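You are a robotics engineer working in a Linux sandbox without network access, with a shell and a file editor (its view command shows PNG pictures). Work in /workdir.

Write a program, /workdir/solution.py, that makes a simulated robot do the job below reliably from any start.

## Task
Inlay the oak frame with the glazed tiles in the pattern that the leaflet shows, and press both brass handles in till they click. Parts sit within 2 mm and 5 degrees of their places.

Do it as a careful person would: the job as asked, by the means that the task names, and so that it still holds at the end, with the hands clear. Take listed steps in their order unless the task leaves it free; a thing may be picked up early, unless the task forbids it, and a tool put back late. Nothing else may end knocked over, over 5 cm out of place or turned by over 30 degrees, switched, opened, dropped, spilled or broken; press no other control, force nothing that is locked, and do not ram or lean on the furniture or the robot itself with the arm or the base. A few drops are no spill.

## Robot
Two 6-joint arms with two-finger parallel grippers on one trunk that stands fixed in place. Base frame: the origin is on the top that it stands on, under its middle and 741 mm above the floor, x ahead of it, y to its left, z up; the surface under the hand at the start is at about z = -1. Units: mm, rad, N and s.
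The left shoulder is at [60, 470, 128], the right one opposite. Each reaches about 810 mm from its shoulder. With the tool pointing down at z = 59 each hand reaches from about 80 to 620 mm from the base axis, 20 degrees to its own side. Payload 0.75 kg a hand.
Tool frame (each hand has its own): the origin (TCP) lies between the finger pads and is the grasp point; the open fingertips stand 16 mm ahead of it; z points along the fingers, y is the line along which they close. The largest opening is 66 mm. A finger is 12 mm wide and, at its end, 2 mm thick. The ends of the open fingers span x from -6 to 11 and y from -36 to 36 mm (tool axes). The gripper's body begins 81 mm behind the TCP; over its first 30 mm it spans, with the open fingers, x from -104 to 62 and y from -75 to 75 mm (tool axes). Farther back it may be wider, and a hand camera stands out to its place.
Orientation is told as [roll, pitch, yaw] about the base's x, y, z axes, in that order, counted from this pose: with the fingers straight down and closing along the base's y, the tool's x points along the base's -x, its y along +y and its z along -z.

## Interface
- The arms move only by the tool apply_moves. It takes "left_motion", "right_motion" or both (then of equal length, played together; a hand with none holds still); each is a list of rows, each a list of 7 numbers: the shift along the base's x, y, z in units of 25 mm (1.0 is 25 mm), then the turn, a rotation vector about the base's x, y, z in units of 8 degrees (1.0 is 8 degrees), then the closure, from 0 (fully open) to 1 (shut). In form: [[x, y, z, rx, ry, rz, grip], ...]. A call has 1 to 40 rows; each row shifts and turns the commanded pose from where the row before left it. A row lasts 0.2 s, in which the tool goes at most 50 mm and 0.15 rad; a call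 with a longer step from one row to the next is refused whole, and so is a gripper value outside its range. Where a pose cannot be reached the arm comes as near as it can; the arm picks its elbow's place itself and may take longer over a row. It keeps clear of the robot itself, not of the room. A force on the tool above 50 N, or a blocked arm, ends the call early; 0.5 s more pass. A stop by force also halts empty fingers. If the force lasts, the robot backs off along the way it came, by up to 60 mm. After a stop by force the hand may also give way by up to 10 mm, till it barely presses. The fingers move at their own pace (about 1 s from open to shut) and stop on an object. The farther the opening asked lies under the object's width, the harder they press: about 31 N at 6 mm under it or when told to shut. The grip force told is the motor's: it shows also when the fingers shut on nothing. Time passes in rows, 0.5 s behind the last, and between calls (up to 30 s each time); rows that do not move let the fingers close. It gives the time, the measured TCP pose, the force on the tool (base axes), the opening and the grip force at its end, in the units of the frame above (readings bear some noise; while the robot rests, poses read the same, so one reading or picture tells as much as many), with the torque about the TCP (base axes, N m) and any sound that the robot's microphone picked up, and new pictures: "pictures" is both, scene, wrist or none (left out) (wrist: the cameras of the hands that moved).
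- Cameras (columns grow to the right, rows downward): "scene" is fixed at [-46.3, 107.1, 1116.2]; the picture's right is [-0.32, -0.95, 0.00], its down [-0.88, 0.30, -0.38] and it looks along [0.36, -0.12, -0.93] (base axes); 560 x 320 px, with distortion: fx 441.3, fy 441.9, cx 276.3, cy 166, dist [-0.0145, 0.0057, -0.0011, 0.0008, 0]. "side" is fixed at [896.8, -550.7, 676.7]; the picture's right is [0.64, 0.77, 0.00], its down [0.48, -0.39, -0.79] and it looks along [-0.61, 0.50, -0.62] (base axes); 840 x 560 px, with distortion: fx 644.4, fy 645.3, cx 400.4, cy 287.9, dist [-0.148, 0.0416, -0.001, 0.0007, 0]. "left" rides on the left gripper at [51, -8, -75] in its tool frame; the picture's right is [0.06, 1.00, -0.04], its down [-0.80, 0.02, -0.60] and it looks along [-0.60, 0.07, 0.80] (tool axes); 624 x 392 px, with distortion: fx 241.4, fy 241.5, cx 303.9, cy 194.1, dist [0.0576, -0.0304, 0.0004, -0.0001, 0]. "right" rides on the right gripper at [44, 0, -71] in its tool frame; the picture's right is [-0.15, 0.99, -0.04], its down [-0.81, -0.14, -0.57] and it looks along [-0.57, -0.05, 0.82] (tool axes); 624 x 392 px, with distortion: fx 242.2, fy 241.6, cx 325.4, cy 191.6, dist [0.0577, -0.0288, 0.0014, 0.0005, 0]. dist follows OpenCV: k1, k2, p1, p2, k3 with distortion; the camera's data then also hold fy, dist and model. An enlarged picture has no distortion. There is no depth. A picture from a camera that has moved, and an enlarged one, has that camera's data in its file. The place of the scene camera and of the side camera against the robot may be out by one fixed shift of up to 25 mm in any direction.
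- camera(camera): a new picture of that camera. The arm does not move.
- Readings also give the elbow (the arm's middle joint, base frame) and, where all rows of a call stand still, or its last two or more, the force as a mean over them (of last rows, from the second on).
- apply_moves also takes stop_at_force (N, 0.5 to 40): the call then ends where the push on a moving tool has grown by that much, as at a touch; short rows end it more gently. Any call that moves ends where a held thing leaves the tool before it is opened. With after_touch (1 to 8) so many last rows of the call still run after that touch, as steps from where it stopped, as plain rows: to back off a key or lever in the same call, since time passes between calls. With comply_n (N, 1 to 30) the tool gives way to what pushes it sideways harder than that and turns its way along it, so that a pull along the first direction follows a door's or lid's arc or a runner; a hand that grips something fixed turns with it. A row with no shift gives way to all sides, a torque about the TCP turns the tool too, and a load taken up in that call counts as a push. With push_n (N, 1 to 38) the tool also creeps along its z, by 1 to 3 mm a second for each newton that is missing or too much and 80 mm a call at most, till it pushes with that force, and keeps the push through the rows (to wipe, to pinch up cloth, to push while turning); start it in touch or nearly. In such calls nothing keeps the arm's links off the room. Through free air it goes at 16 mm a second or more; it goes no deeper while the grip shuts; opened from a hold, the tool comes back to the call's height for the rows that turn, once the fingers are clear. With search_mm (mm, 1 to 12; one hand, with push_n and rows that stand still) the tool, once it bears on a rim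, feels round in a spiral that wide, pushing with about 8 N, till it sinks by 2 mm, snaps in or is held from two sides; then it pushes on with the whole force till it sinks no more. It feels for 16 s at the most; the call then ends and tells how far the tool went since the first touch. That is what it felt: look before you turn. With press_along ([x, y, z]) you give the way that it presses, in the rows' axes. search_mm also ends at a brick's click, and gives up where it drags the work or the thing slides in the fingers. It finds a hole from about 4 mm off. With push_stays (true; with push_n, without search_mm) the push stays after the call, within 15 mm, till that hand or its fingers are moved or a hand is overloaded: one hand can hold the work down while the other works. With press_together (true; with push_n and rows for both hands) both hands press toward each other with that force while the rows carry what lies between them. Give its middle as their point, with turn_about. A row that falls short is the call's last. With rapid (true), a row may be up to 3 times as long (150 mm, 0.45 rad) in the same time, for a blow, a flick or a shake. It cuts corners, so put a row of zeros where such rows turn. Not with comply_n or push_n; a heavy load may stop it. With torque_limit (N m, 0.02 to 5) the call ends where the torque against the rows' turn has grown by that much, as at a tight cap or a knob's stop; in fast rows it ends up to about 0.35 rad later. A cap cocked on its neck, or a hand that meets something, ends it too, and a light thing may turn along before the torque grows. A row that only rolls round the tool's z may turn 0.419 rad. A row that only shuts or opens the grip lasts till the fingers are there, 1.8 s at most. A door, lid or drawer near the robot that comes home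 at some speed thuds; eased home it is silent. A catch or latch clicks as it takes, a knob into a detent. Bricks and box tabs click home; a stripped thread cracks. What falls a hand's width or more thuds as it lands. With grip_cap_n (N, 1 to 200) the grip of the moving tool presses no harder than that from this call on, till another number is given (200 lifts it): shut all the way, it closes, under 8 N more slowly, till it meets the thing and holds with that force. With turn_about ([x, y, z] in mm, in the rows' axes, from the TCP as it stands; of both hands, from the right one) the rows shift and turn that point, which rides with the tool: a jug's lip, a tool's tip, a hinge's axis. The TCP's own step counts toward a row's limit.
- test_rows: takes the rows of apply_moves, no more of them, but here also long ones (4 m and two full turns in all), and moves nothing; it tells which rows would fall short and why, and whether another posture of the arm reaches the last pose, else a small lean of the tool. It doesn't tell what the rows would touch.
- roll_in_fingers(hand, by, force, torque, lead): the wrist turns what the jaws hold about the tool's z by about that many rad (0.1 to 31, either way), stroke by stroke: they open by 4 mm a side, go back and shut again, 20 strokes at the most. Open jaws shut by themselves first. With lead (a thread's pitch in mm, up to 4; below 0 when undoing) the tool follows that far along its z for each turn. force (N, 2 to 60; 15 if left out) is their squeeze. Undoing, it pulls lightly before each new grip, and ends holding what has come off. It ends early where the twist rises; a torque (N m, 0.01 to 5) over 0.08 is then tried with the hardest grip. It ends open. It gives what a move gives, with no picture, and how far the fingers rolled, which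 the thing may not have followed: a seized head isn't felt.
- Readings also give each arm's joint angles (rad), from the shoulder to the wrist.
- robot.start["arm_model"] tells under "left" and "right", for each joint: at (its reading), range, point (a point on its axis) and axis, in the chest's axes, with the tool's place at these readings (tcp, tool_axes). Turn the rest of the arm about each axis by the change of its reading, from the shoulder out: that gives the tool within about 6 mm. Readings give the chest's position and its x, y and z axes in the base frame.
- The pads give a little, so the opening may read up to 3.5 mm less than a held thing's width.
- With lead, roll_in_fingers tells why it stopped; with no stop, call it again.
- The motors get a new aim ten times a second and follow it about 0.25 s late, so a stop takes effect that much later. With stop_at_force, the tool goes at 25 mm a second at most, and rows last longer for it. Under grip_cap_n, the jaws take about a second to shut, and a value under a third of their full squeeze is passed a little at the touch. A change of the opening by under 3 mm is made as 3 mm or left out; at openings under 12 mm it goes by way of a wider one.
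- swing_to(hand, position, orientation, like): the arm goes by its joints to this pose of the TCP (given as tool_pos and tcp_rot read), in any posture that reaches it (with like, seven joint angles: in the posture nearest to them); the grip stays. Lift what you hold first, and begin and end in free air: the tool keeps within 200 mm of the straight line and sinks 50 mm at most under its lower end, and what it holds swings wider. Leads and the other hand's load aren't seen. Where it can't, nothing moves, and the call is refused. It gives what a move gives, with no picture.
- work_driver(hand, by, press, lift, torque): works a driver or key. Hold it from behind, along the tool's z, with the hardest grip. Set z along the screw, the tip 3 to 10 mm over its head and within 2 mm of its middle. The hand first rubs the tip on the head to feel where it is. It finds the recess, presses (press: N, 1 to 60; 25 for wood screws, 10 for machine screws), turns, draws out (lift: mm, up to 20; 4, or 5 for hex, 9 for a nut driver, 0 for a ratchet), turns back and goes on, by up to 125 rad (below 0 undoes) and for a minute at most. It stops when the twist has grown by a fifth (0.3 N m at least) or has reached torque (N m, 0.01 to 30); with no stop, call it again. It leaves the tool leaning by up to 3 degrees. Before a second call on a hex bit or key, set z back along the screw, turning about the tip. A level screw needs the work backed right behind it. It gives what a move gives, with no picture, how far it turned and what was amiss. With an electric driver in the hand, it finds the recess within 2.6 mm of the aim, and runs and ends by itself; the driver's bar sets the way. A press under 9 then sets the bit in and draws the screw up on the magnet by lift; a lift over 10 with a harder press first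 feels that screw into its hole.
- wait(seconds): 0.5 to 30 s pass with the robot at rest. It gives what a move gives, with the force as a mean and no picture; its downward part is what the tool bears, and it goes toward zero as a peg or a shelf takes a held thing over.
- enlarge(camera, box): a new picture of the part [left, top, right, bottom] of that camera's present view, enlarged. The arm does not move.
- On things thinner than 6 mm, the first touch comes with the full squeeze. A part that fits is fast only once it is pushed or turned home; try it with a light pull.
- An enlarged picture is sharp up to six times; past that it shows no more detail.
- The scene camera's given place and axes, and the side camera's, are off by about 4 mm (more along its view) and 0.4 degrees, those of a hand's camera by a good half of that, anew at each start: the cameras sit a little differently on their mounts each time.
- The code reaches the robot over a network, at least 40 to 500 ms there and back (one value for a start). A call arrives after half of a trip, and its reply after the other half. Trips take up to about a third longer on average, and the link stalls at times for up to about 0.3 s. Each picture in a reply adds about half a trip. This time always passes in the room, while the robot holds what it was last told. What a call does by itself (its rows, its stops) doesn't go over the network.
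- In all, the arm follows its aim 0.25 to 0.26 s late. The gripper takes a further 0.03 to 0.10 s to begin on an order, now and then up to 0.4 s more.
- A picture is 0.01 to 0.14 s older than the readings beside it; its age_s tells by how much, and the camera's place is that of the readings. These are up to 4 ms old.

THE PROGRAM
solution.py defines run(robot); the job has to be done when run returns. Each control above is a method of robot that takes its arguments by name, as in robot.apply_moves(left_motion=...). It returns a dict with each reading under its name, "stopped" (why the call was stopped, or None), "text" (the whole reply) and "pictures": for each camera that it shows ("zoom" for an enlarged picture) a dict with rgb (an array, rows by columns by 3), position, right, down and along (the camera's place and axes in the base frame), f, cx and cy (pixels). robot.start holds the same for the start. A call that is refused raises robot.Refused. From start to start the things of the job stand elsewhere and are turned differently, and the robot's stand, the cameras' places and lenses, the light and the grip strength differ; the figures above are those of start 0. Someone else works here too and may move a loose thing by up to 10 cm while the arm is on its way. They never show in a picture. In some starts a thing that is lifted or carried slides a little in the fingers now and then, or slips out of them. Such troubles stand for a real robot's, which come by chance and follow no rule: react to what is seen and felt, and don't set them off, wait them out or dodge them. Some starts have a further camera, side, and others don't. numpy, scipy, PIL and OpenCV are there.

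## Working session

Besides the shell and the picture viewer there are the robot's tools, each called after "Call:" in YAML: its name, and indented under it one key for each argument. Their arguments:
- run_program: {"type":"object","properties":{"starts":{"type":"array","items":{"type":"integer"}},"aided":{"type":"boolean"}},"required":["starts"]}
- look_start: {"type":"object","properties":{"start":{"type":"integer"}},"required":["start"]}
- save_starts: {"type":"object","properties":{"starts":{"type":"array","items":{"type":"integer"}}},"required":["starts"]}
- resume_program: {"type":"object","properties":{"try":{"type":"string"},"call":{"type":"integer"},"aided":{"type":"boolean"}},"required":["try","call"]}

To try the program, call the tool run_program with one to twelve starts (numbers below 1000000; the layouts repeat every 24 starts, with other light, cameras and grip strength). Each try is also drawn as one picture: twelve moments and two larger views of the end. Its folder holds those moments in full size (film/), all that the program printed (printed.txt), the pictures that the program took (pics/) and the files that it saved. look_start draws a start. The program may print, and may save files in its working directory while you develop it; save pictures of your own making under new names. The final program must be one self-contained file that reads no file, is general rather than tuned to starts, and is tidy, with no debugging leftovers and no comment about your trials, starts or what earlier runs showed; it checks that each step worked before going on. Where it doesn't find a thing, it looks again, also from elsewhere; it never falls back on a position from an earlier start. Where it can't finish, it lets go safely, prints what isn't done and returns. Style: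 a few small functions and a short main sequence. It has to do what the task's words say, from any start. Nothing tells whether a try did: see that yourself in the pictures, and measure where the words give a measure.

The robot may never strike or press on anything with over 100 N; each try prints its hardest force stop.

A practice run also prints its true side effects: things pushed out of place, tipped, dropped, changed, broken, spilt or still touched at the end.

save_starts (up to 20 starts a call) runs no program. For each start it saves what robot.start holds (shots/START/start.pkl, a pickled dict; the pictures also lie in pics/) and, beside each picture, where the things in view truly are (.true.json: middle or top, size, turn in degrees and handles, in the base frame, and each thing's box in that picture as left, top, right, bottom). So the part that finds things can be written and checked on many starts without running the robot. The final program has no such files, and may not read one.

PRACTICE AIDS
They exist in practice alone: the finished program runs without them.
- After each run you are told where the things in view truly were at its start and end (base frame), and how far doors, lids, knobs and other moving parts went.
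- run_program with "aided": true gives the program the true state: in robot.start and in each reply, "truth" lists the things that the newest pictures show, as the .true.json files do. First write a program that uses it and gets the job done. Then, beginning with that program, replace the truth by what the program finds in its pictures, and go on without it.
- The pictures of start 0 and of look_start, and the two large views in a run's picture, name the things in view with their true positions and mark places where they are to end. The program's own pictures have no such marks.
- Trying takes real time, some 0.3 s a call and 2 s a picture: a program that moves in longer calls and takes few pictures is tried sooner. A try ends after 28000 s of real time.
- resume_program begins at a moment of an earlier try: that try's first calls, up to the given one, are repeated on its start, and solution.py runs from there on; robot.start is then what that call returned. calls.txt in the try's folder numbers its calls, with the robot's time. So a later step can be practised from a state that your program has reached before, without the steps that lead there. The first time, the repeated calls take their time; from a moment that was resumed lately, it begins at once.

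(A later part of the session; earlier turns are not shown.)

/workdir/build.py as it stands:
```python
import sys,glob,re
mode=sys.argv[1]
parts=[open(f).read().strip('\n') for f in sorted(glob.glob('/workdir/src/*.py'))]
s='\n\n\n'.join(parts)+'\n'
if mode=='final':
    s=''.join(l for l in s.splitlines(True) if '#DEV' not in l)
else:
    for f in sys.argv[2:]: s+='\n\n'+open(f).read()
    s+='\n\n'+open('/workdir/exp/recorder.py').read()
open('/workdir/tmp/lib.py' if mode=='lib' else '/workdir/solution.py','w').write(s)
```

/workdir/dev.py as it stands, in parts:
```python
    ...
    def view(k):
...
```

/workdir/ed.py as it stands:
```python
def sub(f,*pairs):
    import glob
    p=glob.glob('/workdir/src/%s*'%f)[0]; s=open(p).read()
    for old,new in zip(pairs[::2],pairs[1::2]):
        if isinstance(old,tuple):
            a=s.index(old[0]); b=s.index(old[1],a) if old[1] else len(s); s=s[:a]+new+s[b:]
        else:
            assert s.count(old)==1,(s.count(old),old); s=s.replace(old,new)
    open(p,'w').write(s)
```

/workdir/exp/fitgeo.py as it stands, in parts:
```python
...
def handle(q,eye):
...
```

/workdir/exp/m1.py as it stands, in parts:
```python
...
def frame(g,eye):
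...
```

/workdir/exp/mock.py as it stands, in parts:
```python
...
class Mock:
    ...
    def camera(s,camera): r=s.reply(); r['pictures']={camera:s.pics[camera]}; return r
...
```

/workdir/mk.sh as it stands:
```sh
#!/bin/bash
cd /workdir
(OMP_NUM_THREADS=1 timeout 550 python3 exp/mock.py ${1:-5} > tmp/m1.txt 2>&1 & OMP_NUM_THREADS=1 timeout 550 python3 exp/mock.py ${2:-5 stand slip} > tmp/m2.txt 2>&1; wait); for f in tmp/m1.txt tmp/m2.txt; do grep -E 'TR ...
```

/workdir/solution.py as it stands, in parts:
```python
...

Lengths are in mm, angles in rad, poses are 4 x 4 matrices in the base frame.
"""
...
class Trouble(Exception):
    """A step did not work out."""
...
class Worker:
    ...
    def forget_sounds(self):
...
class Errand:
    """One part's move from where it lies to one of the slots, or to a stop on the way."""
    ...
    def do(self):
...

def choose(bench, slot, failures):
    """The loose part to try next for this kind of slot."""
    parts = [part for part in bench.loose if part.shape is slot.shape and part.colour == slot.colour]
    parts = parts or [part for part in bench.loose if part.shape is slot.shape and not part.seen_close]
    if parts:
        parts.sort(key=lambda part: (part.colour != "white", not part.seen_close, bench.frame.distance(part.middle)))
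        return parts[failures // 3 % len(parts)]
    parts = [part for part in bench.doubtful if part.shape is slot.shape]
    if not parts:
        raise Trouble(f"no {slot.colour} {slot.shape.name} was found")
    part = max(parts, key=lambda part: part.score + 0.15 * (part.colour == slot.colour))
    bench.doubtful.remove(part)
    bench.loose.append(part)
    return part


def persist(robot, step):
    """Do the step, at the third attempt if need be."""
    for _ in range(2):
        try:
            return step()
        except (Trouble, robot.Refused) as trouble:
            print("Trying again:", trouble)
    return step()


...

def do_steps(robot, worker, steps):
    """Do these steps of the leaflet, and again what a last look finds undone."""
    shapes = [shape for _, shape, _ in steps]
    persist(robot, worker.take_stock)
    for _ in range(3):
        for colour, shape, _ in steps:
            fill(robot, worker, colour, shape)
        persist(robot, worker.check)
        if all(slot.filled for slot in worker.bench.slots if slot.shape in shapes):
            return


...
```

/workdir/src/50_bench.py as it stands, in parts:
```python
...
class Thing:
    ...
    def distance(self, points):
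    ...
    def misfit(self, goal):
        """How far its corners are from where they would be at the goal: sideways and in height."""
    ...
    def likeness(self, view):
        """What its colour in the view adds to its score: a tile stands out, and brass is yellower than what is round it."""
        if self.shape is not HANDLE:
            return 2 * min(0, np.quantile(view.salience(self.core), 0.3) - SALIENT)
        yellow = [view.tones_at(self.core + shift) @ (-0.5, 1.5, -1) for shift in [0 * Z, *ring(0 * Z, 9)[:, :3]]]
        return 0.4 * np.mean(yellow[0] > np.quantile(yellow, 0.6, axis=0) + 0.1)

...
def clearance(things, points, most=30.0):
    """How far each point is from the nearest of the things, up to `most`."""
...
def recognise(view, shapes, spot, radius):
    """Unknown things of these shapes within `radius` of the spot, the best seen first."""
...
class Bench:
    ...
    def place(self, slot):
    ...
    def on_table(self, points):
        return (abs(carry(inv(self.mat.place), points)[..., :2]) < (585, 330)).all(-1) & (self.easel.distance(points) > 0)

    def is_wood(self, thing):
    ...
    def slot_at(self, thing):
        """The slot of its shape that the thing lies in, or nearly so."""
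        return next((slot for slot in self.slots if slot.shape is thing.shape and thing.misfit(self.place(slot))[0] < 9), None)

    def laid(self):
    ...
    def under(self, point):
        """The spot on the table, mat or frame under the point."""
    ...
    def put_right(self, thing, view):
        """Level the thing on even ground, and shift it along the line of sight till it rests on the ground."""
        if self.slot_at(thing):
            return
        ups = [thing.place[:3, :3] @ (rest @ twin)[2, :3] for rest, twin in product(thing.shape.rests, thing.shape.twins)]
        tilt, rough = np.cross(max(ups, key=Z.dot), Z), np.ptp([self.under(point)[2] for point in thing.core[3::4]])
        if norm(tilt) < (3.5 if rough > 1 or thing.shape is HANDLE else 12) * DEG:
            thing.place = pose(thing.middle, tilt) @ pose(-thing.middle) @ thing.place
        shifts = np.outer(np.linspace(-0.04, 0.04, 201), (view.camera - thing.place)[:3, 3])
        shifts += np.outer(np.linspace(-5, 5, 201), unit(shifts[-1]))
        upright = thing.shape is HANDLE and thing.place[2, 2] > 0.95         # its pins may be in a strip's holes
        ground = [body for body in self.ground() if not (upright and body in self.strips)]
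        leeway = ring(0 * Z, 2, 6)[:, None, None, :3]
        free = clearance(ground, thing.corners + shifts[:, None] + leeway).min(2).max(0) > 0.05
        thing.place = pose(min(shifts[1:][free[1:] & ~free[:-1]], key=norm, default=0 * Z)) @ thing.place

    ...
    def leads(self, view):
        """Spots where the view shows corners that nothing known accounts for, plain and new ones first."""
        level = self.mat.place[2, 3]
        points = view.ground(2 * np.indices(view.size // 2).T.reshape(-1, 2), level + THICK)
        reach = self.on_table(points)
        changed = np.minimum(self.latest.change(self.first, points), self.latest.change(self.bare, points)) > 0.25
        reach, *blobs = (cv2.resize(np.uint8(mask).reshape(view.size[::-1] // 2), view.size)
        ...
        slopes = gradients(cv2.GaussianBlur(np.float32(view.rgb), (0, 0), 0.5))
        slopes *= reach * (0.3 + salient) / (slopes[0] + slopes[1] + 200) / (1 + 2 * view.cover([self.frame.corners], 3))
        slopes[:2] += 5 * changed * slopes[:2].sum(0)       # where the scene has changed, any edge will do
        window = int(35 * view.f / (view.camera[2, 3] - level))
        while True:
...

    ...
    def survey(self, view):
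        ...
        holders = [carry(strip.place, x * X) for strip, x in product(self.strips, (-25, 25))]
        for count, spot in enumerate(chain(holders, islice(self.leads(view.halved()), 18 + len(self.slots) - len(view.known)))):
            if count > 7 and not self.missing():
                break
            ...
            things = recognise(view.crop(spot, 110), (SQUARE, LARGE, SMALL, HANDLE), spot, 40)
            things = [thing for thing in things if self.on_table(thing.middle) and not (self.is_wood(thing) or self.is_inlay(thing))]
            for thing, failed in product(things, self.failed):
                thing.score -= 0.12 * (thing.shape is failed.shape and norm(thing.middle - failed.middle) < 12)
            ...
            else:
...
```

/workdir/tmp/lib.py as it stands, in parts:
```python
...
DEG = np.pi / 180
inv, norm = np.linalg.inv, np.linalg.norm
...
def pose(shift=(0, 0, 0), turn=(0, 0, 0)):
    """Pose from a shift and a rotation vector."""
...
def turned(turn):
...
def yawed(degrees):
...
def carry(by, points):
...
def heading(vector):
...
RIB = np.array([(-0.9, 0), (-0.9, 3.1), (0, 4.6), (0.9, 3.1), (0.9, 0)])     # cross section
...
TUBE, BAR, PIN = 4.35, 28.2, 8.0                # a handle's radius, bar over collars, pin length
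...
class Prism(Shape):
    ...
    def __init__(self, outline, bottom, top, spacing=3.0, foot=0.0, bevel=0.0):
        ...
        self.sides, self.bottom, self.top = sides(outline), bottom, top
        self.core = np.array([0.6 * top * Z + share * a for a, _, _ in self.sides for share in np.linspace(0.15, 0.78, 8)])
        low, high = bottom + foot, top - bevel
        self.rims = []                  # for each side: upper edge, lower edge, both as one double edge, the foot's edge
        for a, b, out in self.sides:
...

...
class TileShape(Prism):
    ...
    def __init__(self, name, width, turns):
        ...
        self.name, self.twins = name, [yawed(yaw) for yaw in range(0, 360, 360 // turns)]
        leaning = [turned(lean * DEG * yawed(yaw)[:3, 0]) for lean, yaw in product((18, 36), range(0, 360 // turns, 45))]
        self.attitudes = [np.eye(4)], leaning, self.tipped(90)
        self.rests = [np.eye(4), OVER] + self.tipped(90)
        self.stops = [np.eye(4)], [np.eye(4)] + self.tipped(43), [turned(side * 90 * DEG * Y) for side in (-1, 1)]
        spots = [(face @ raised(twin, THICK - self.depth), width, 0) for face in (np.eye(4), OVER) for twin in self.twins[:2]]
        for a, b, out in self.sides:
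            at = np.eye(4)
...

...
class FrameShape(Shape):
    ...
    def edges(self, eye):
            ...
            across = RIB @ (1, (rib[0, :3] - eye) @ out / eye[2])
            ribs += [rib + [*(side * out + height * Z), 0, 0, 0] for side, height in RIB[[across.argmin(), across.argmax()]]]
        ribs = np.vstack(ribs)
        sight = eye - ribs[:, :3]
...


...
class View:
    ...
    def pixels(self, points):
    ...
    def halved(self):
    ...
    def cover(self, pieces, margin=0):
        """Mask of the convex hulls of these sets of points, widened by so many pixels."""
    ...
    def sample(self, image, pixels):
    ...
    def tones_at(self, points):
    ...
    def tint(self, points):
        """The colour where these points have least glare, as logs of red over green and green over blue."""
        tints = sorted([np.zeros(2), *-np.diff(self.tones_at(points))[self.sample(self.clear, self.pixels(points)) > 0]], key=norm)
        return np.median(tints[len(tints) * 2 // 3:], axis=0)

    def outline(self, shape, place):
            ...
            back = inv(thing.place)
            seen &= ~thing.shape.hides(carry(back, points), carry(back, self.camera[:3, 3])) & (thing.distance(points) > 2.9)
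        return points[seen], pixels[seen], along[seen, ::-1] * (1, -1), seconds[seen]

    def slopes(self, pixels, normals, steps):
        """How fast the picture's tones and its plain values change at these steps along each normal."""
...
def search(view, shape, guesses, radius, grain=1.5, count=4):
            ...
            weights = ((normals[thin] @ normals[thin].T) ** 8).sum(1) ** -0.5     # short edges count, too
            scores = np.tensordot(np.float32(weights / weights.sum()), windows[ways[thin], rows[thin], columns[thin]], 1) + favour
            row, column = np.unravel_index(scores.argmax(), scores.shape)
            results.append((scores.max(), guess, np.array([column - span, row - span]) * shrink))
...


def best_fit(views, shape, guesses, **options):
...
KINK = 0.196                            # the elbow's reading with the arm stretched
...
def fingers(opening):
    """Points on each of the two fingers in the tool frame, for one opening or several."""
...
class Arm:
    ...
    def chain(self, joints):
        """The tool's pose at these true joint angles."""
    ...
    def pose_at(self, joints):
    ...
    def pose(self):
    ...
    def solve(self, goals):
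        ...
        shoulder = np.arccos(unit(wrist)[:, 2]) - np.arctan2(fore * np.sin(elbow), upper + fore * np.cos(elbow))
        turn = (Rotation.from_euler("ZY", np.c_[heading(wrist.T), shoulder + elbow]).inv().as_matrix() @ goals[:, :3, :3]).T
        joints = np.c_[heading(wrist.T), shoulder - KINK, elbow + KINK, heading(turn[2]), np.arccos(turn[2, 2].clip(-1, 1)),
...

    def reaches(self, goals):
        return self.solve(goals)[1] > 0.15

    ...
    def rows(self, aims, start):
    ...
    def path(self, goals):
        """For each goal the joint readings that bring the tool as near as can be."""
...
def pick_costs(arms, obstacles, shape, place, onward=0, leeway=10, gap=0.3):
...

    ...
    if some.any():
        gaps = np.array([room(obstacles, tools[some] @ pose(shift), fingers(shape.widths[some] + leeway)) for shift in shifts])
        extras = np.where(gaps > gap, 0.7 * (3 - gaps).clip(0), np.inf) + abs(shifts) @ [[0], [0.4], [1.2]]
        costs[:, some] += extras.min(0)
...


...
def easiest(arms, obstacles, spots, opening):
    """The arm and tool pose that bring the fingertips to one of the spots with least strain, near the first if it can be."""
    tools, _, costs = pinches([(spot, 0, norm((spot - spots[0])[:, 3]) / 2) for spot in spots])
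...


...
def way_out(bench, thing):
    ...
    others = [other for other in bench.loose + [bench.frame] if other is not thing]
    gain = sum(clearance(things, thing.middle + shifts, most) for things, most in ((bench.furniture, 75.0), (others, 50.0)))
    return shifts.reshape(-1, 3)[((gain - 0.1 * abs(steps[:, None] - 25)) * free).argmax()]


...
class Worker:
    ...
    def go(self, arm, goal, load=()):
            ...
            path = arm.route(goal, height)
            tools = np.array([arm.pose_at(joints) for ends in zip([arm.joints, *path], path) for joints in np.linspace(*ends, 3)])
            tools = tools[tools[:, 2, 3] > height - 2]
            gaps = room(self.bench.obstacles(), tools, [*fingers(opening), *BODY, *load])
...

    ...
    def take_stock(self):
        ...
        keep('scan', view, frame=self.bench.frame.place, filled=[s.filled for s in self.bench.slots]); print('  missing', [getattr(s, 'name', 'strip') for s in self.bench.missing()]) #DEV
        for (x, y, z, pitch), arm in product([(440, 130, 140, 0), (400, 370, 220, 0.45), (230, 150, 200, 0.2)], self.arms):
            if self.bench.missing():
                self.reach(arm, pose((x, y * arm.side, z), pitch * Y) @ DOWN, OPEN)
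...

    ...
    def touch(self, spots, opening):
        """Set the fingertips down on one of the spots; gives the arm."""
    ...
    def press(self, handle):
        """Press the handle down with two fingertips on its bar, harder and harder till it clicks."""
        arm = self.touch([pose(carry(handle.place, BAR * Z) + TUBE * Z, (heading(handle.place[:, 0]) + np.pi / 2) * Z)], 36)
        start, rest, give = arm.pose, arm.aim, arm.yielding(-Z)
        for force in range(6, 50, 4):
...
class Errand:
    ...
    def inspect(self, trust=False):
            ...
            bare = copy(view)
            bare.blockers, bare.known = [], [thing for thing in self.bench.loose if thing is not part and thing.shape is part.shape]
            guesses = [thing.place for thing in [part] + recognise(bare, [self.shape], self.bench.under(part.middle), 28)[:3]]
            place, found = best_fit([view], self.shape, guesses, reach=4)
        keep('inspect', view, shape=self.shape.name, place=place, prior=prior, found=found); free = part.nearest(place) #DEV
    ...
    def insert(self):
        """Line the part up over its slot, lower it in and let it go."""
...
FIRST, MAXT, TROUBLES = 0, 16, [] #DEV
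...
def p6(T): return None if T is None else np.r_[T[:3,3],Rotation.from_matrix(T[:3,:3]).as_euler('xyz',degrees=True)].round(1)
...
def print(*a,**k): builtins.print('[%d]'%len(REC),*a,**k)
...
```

```bash
cd /workdir && cp -r src tmp/src_025 && cat > tmp/e1.py <<'E'
import sys; sys.path.insert(0,'/workdir')
from ed import sub
sub('10',
'''        self.core = np.array([0.6 * top * Z + share * a for a, _, _ in self.sides for share in np.linspace(0.15, 0.78, 8)])
''','''        self.core = np.array([0.6 * top * Z + share * corner
                              for corner, _, _ in self.sides for share in np.linspace(0.15, 0.78, 8)])
''',
'''self.rims = []                  # for each side''','''self.rims = []          # for each side''',
'''        leaning = [turned(lean * DEG * yawed(yaw)[:3, 0]) for lean''','''        leaning = [turned(lean * DEG * yawed(yaw)[:3, 0])
                   for lean''',
'''THICK - self.depth), width, 0) for face''','''THICK - self.depth), width, 0)
                 for face''',
'''0, 0, 0] for side, height in RIB''','''0, 0, 0]
                     for side, height in RIB''')
sub('20',
'''        tints = sorted([np.zeros(2), *-np.diff(self.tones_at(points))[self.sample(self.clear, self.pixels(points)) > 0]], key=norm)
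''','''        seen = self.sample(self.clear, self.pixels(points)) > 0
        tints = sorted([np.zeros(2), *-np.diff(self.tones_at(points))[seen]], key=norm)
''',
''', carry(back, self.camera[:3, 3])) & (thing.distance(points) > 2.9)
''',''', carry(back, self.camera[:3, 3]))
            seen &= thing.distance(points) > 2.9
''',
'''            scores = np.tensordot(np.float32(weights / weights.sum()), windows[ways[thin], rows[thin], columns[thin]], 1) + favour
''','''            scores = favour + np.tensordot(np.float32(weights / weights.sum()),
                                           windows[ways[thin], rows[thin], columns[thin]], 1)
''')
sub('30',
('''        turn = (Rotation.from_euler("ZY"''','''    def reaches'''),
'''        forearm = Rotation.from_euler("ZY", np.c_[heading(wrist.T), shoulder + elbow])
        turn = (forearm.inv().as_matrix() @ goals[:, :3, :3]).T
        twist, bend, roll = heading(turn[2]), np.arccos(turn[2, 2].clip(-1, 1)), np.arctan2(turn[1, 2], -turn[0, 2])
        joints = np.c_[heading(wrist.T), shoulder - KINK, elbow + KINK, twist, bend, roll] * self.signs - self.zero
        margins = [joints - self.range[:, 0], self.range[:, 1] - joints, joints[:, 4] - 0.2]
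        margins += [abs(joints - posture).max(1) + 0.05 for posture in self.barred]
        return joints, np.column_stack(margins).min(1)

''')
sub('50',
'''What its colour in the view adds to its score: a tile stands out, and brass is yellower than what is round it.''',
'''What its colour adds to its score: a tile stands out, and brass is yellower than what is round it.''',
'''        return (abs(carry(inv(self.mat.place), points)[..., :2]) < (585, 330)).all(-1) & (self.easel.distance(points) > 0)
''','''        near_mat = (abs(carry(inv(self.mat.place), points)[..., :2]) < (585, 330)).all(-1)
        return near_mat & (self.easel.distance(points) > 0)
''',
'''        return next((slot for slot in self.slots if slot.shape is thing.shape and thing.misfit(self.place(slot))[0] < 9), None)
''','''        slots = [slot for slot in self.slots if slot.shape is thing.shape]
        return next((slot for slot in slots if thing.misfit(self.place(slot))[0] < 9), None)
''',
'''(rest @ twin)[2, :3] for rest''','''(rest @ twin)[2, :3]
               for rest''',
'''        slopes *= reach * (0.3 + salient) / (slopes[0] + slopes[1] + 200) / (1 + 2 * view.cover([self.frame.corners], 3))
''','''        slopes *= reach * (0.3 + salient) / (slopes[0] + slopes[1] + 200)
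        slopes /= 1 + 2 * view.cover([self.frame.corners], 3)
''',
'''        for count, spot in enumerate(chain(holders, islice(self.leads(view.halved()), 18 + len(self.slots) - len(view.known)))):
''','''        leads = islice(self.leads(view.halved()), 18 + len(self.slots) - len(view.known))
        for count, spot in enumerate(chain(holders, leads)):
''',
'''            things = [thing for thing in things if self.on_table(thing.middle) and not''','''            things = [thing for thing in things
                      if self.on_table(thing.middle) and not''')
sub('60',
'''fingers(shape.widths[some] + leeway)) for shift in shifts])''','''fingers(shape.widths[some] + leeway))
                         for shift in shifts])''',
'''The arm and tool pose that bring the fingertips to one of the spots with least strain, near the first if it can be.''',
'''The arm and tool pose that bring the fingertips to one of the spots with least strain, best near the first.''',
'''    gain = sum(clearance(things, thing.middle + shifts, most) for things, most in ((bench.furniture, 75.0), (others, 50.0)))
''','''    gain = clearance(bench.furniture, thing.middle + shifts, 75.0) + clearance(others, thing.middle + shifts, 50.0)
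''')
sub('70',
'''np.array([arm.pose_at(joints) for ends in''','''np.array([arm.pose_at(joints)
                              for ends in''',
'''        for (x, y, z, pitch), arm in product([(440, 130, 140, 0), (400, 370, 220, 0.45), (230, 150, 200, 0.2)], self.arms):
''','''        lookouts = [(440, 130, 140, 0), (400, 370, 220, 0.45), (230, 150, 200, 0.2)]
        for (x, y, z, pitch), arm in product(lookouts, self.arms):
''',
'''        arm = self.touch([pose(carry(handle.place, BAR * Z) + TUBE * Z, (heading(handle.place[:, 0]) + np.pi / 2) * Z)], 36)
''','''        top = carry(handle.place, BAR * Z) + TUBE * Z
        arm = self.touch([pose(top, (heading(handle.place[:, 0]) + np.pi / 2) * Z)], 36)
''')
sub('80',
('''            bare.blockers, bare.known = []''','''            place, found = best_fit([view], self.shape, guesses, reach=4)'''),
'''            bare.blockers = []
            bare.known = [thing for thing in self.bench.loose if thing is not part and thing.shape is part.shape]
            sightings = recognise(bare, [self.shape], self.bench.under(part.middle), 28)
            guesses = [thing.place for thing in [part] + sightings[:3]]
''')
E
python3 tmp/e1.py; grep -n "islice" src/50_bench.py
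```

```text
283:        leads = islice(self.leads(view.halved()), 18 + len(self.slots) - len(view.known))
```

```bash
cd /workdir && cat > tmp/e1.py <<'E'
import sys; sys.path.insert(0,'/workdir')
from ed import sub
sub('80',
'''def choose(bench, slot, failures):''','''# ---------------------------------------------------------------- the job

def choose(bench, slot, failures):''',
('def persist(robot, step):','def do_steps('),
'''def mishaps(robot):
    """How a step can fail: by trouble that is noticed, by a refused call, or by readings that make no sense."""
    return Trouble, robot.Refused, ValueError


def persist(robot, step):
    """Do the step, at the third attempt if need be."""
    for _ in range(2):
        try:
            return step()
        except mishaps(robot) as trouble:
            print("Trying again:", trouble)
            print('TROUBLE', trouble, [f.name for f in traceback.extract_tb(trouble.__traceback__)][1:]) #DEV
    return step()


def recover(robot, worker, errand, failures):
    """Set down what is still held and look afresh; after every third failure, forget all that was seen."""
    if errand:
        persist(robot, errand.give_up)
    if not errand or failures % 3 == 0:
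        worker.bench.loose = []
    persist(robot, worker.take_stock)


def fill(robot, worker, colour, shape):
    """Fill the slots of one step of the leaflet."""
    bench, failures, detours = worker.bench, 0, 0
    for _ in range(60):
        slots = [slot for slot in bench.slots if (slot.colour, slot.shape, slot.filled) == (colour, shape, False)]
        if not slots or failures > 7:
            return
        errand = None
        try:
            errand = Errand(worker, choose(bench, slots[0], failures), slots, failures)
            print('NEXT', slots[0].colour, slots[0].shape.name, p6(errand.part.place), errand.part.tint) #DEV
            errand.do()
            if any(slot.filled for slot in slots):
                failures = detours = 0
            elif errand.plan:
                detours += 1
                if detours > 4 and detours % 2:
                    raise Trouble(f"the {colour} {shape.name} gets no nearer to its place")
        except mishaps(robot) as trouble:
            print("Trying again:", trouble)
            print('TROUBLE', str(trouble)[:100], [f.name for f in traceback.extract_tb(trouble.__traceback__)][2:]) #DEV
            failures += 1
            TROUBLES.append(1); assert len(TROUBLES) < MAXT #DEV
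            recover(robot, worker, errand, failures)


''',
'''    except (Trouble, robot.Refused) as trouble:
        print("Stopped:", trouble)''','''    except mishaps(robot) as trouble:
        print("Stopped:", trouble)''')
sub('00',
'''Lengths are in mm,''','''The arms are first calibrated on the frame. The loose parts are found by fitting their shapes
to the pictures. In the leaflet's order, each is picked up, lined up over its place under both
hands' cameras, lowered in and checked; a part that slips or has been moved is looked for again.

Lengths are in mm,''')
E
python3 tmp/e1.py; ./mk.sh 5 '5 slip' | tail; python3 build.py final; awk 'length>120' solution.py | wc -l; grep -n "DEV\|keep(\|p6(\|d6(\|open(\|VERBOSE\|truth" solution.py; tail -32 solution.py
```

```text
seated 8 undone 0
cpu 115.01562213897705 calls 174
TROUBLE the small triangle was lost from sight ['insert', 'align', 'measure', 'track']
seated 8 undone 0
cpu 142.20942521095276 calls 173
0
                detours += 1
                if detours > 4 and detours % 2:
                    raise Trouble(f"the {colour} {shape.name} gets no nearer to its place")
        except mishaps(robot) as trouble:
            print("Trying again:", trouble)
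            failures += 1
            recover(robot, worker, errand, failures)


def do_steps(robot, worker, steps):
    """Do these steps of the leaflet, and again what a last look finds undone."""
    shapes = [shape for _, shape, _ in steps]
    persist(robot, worker.take_stock)
    for _ in range(3):
        for colour, shape, _ in steps:
            fill(robot, worker, colour, shape)
        persist(robot, worker.check)
        if all(slot.filled for slot in worker.bench.slots if slot.shape in shapes):
            return


def run(robot):
    worker = None
    try:
        worker = persist(robot, lambda: Worker(robot))
        do_steps(robot, worker, STEPS[:-1])
        do_steps(robot, worker, STEPS)
        persist(robot, worker.stand_clear)
    except mishaps(robot) as trouble:
        print("Stopped:", trouble)
    undone = [str(slot) for slot in worker.bench.slots if not slot.filled] if worker else ["the whole job"]
    print("Not done: " + ", ".join(undone) if undone else "All tiles are laid and both handles are in.")
```

```bash
cd /workdir && cat > tmp/e1.py <<'E'
import sys; sys.path.insert(0,'/workdir')
from ed import sub
sub('70',
'''            if handle:
                slot.filled = height < (3 if any(arm.snapped for arm in self.arms) else 1 if attempt else 0)
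''','''            if handle:
                slot.filled = height < (3 if self.clicked else 1 if attempt else 0)
''',
'''        if slot.filled:
            self.bench.loose.remove(part)
            self.forget_sounds()

''','''        if slot.filled:
            print(f"Home: {slot}" + ", with a click" * self.clicked)
            self.bench.loose.remove(part)
            self.forget_sounds()

    @property
    def clicked(self):
        return any(arm.snapped for arm in self.arms)

''')
E
python3 tmp/e1.py; ./mk.sh 6 '6 stop' | tail; grep Home tmp/m1.txt; python3 build.py final; cp solution.py tmp/final_027.py; python3 -c "import solution; print('ok')"; rm -rf __pycache__
```

```text
seated 4 undone 4
cpu 100.1480164527893 calls 101
TROUBLE the right arm was stopped: mock stop ['insert', 'bring', 'go', 'follow', 'send']
TROUBLE the left arm was stopped: mock stop ['seat', 'press', 'send']
seated 4 undone 4
cpu 156.54925417900085 calls 122
Home: brass handle at [-133.    0.], with a click
Home: brass handle at [133.   0.], with a click
ok
```

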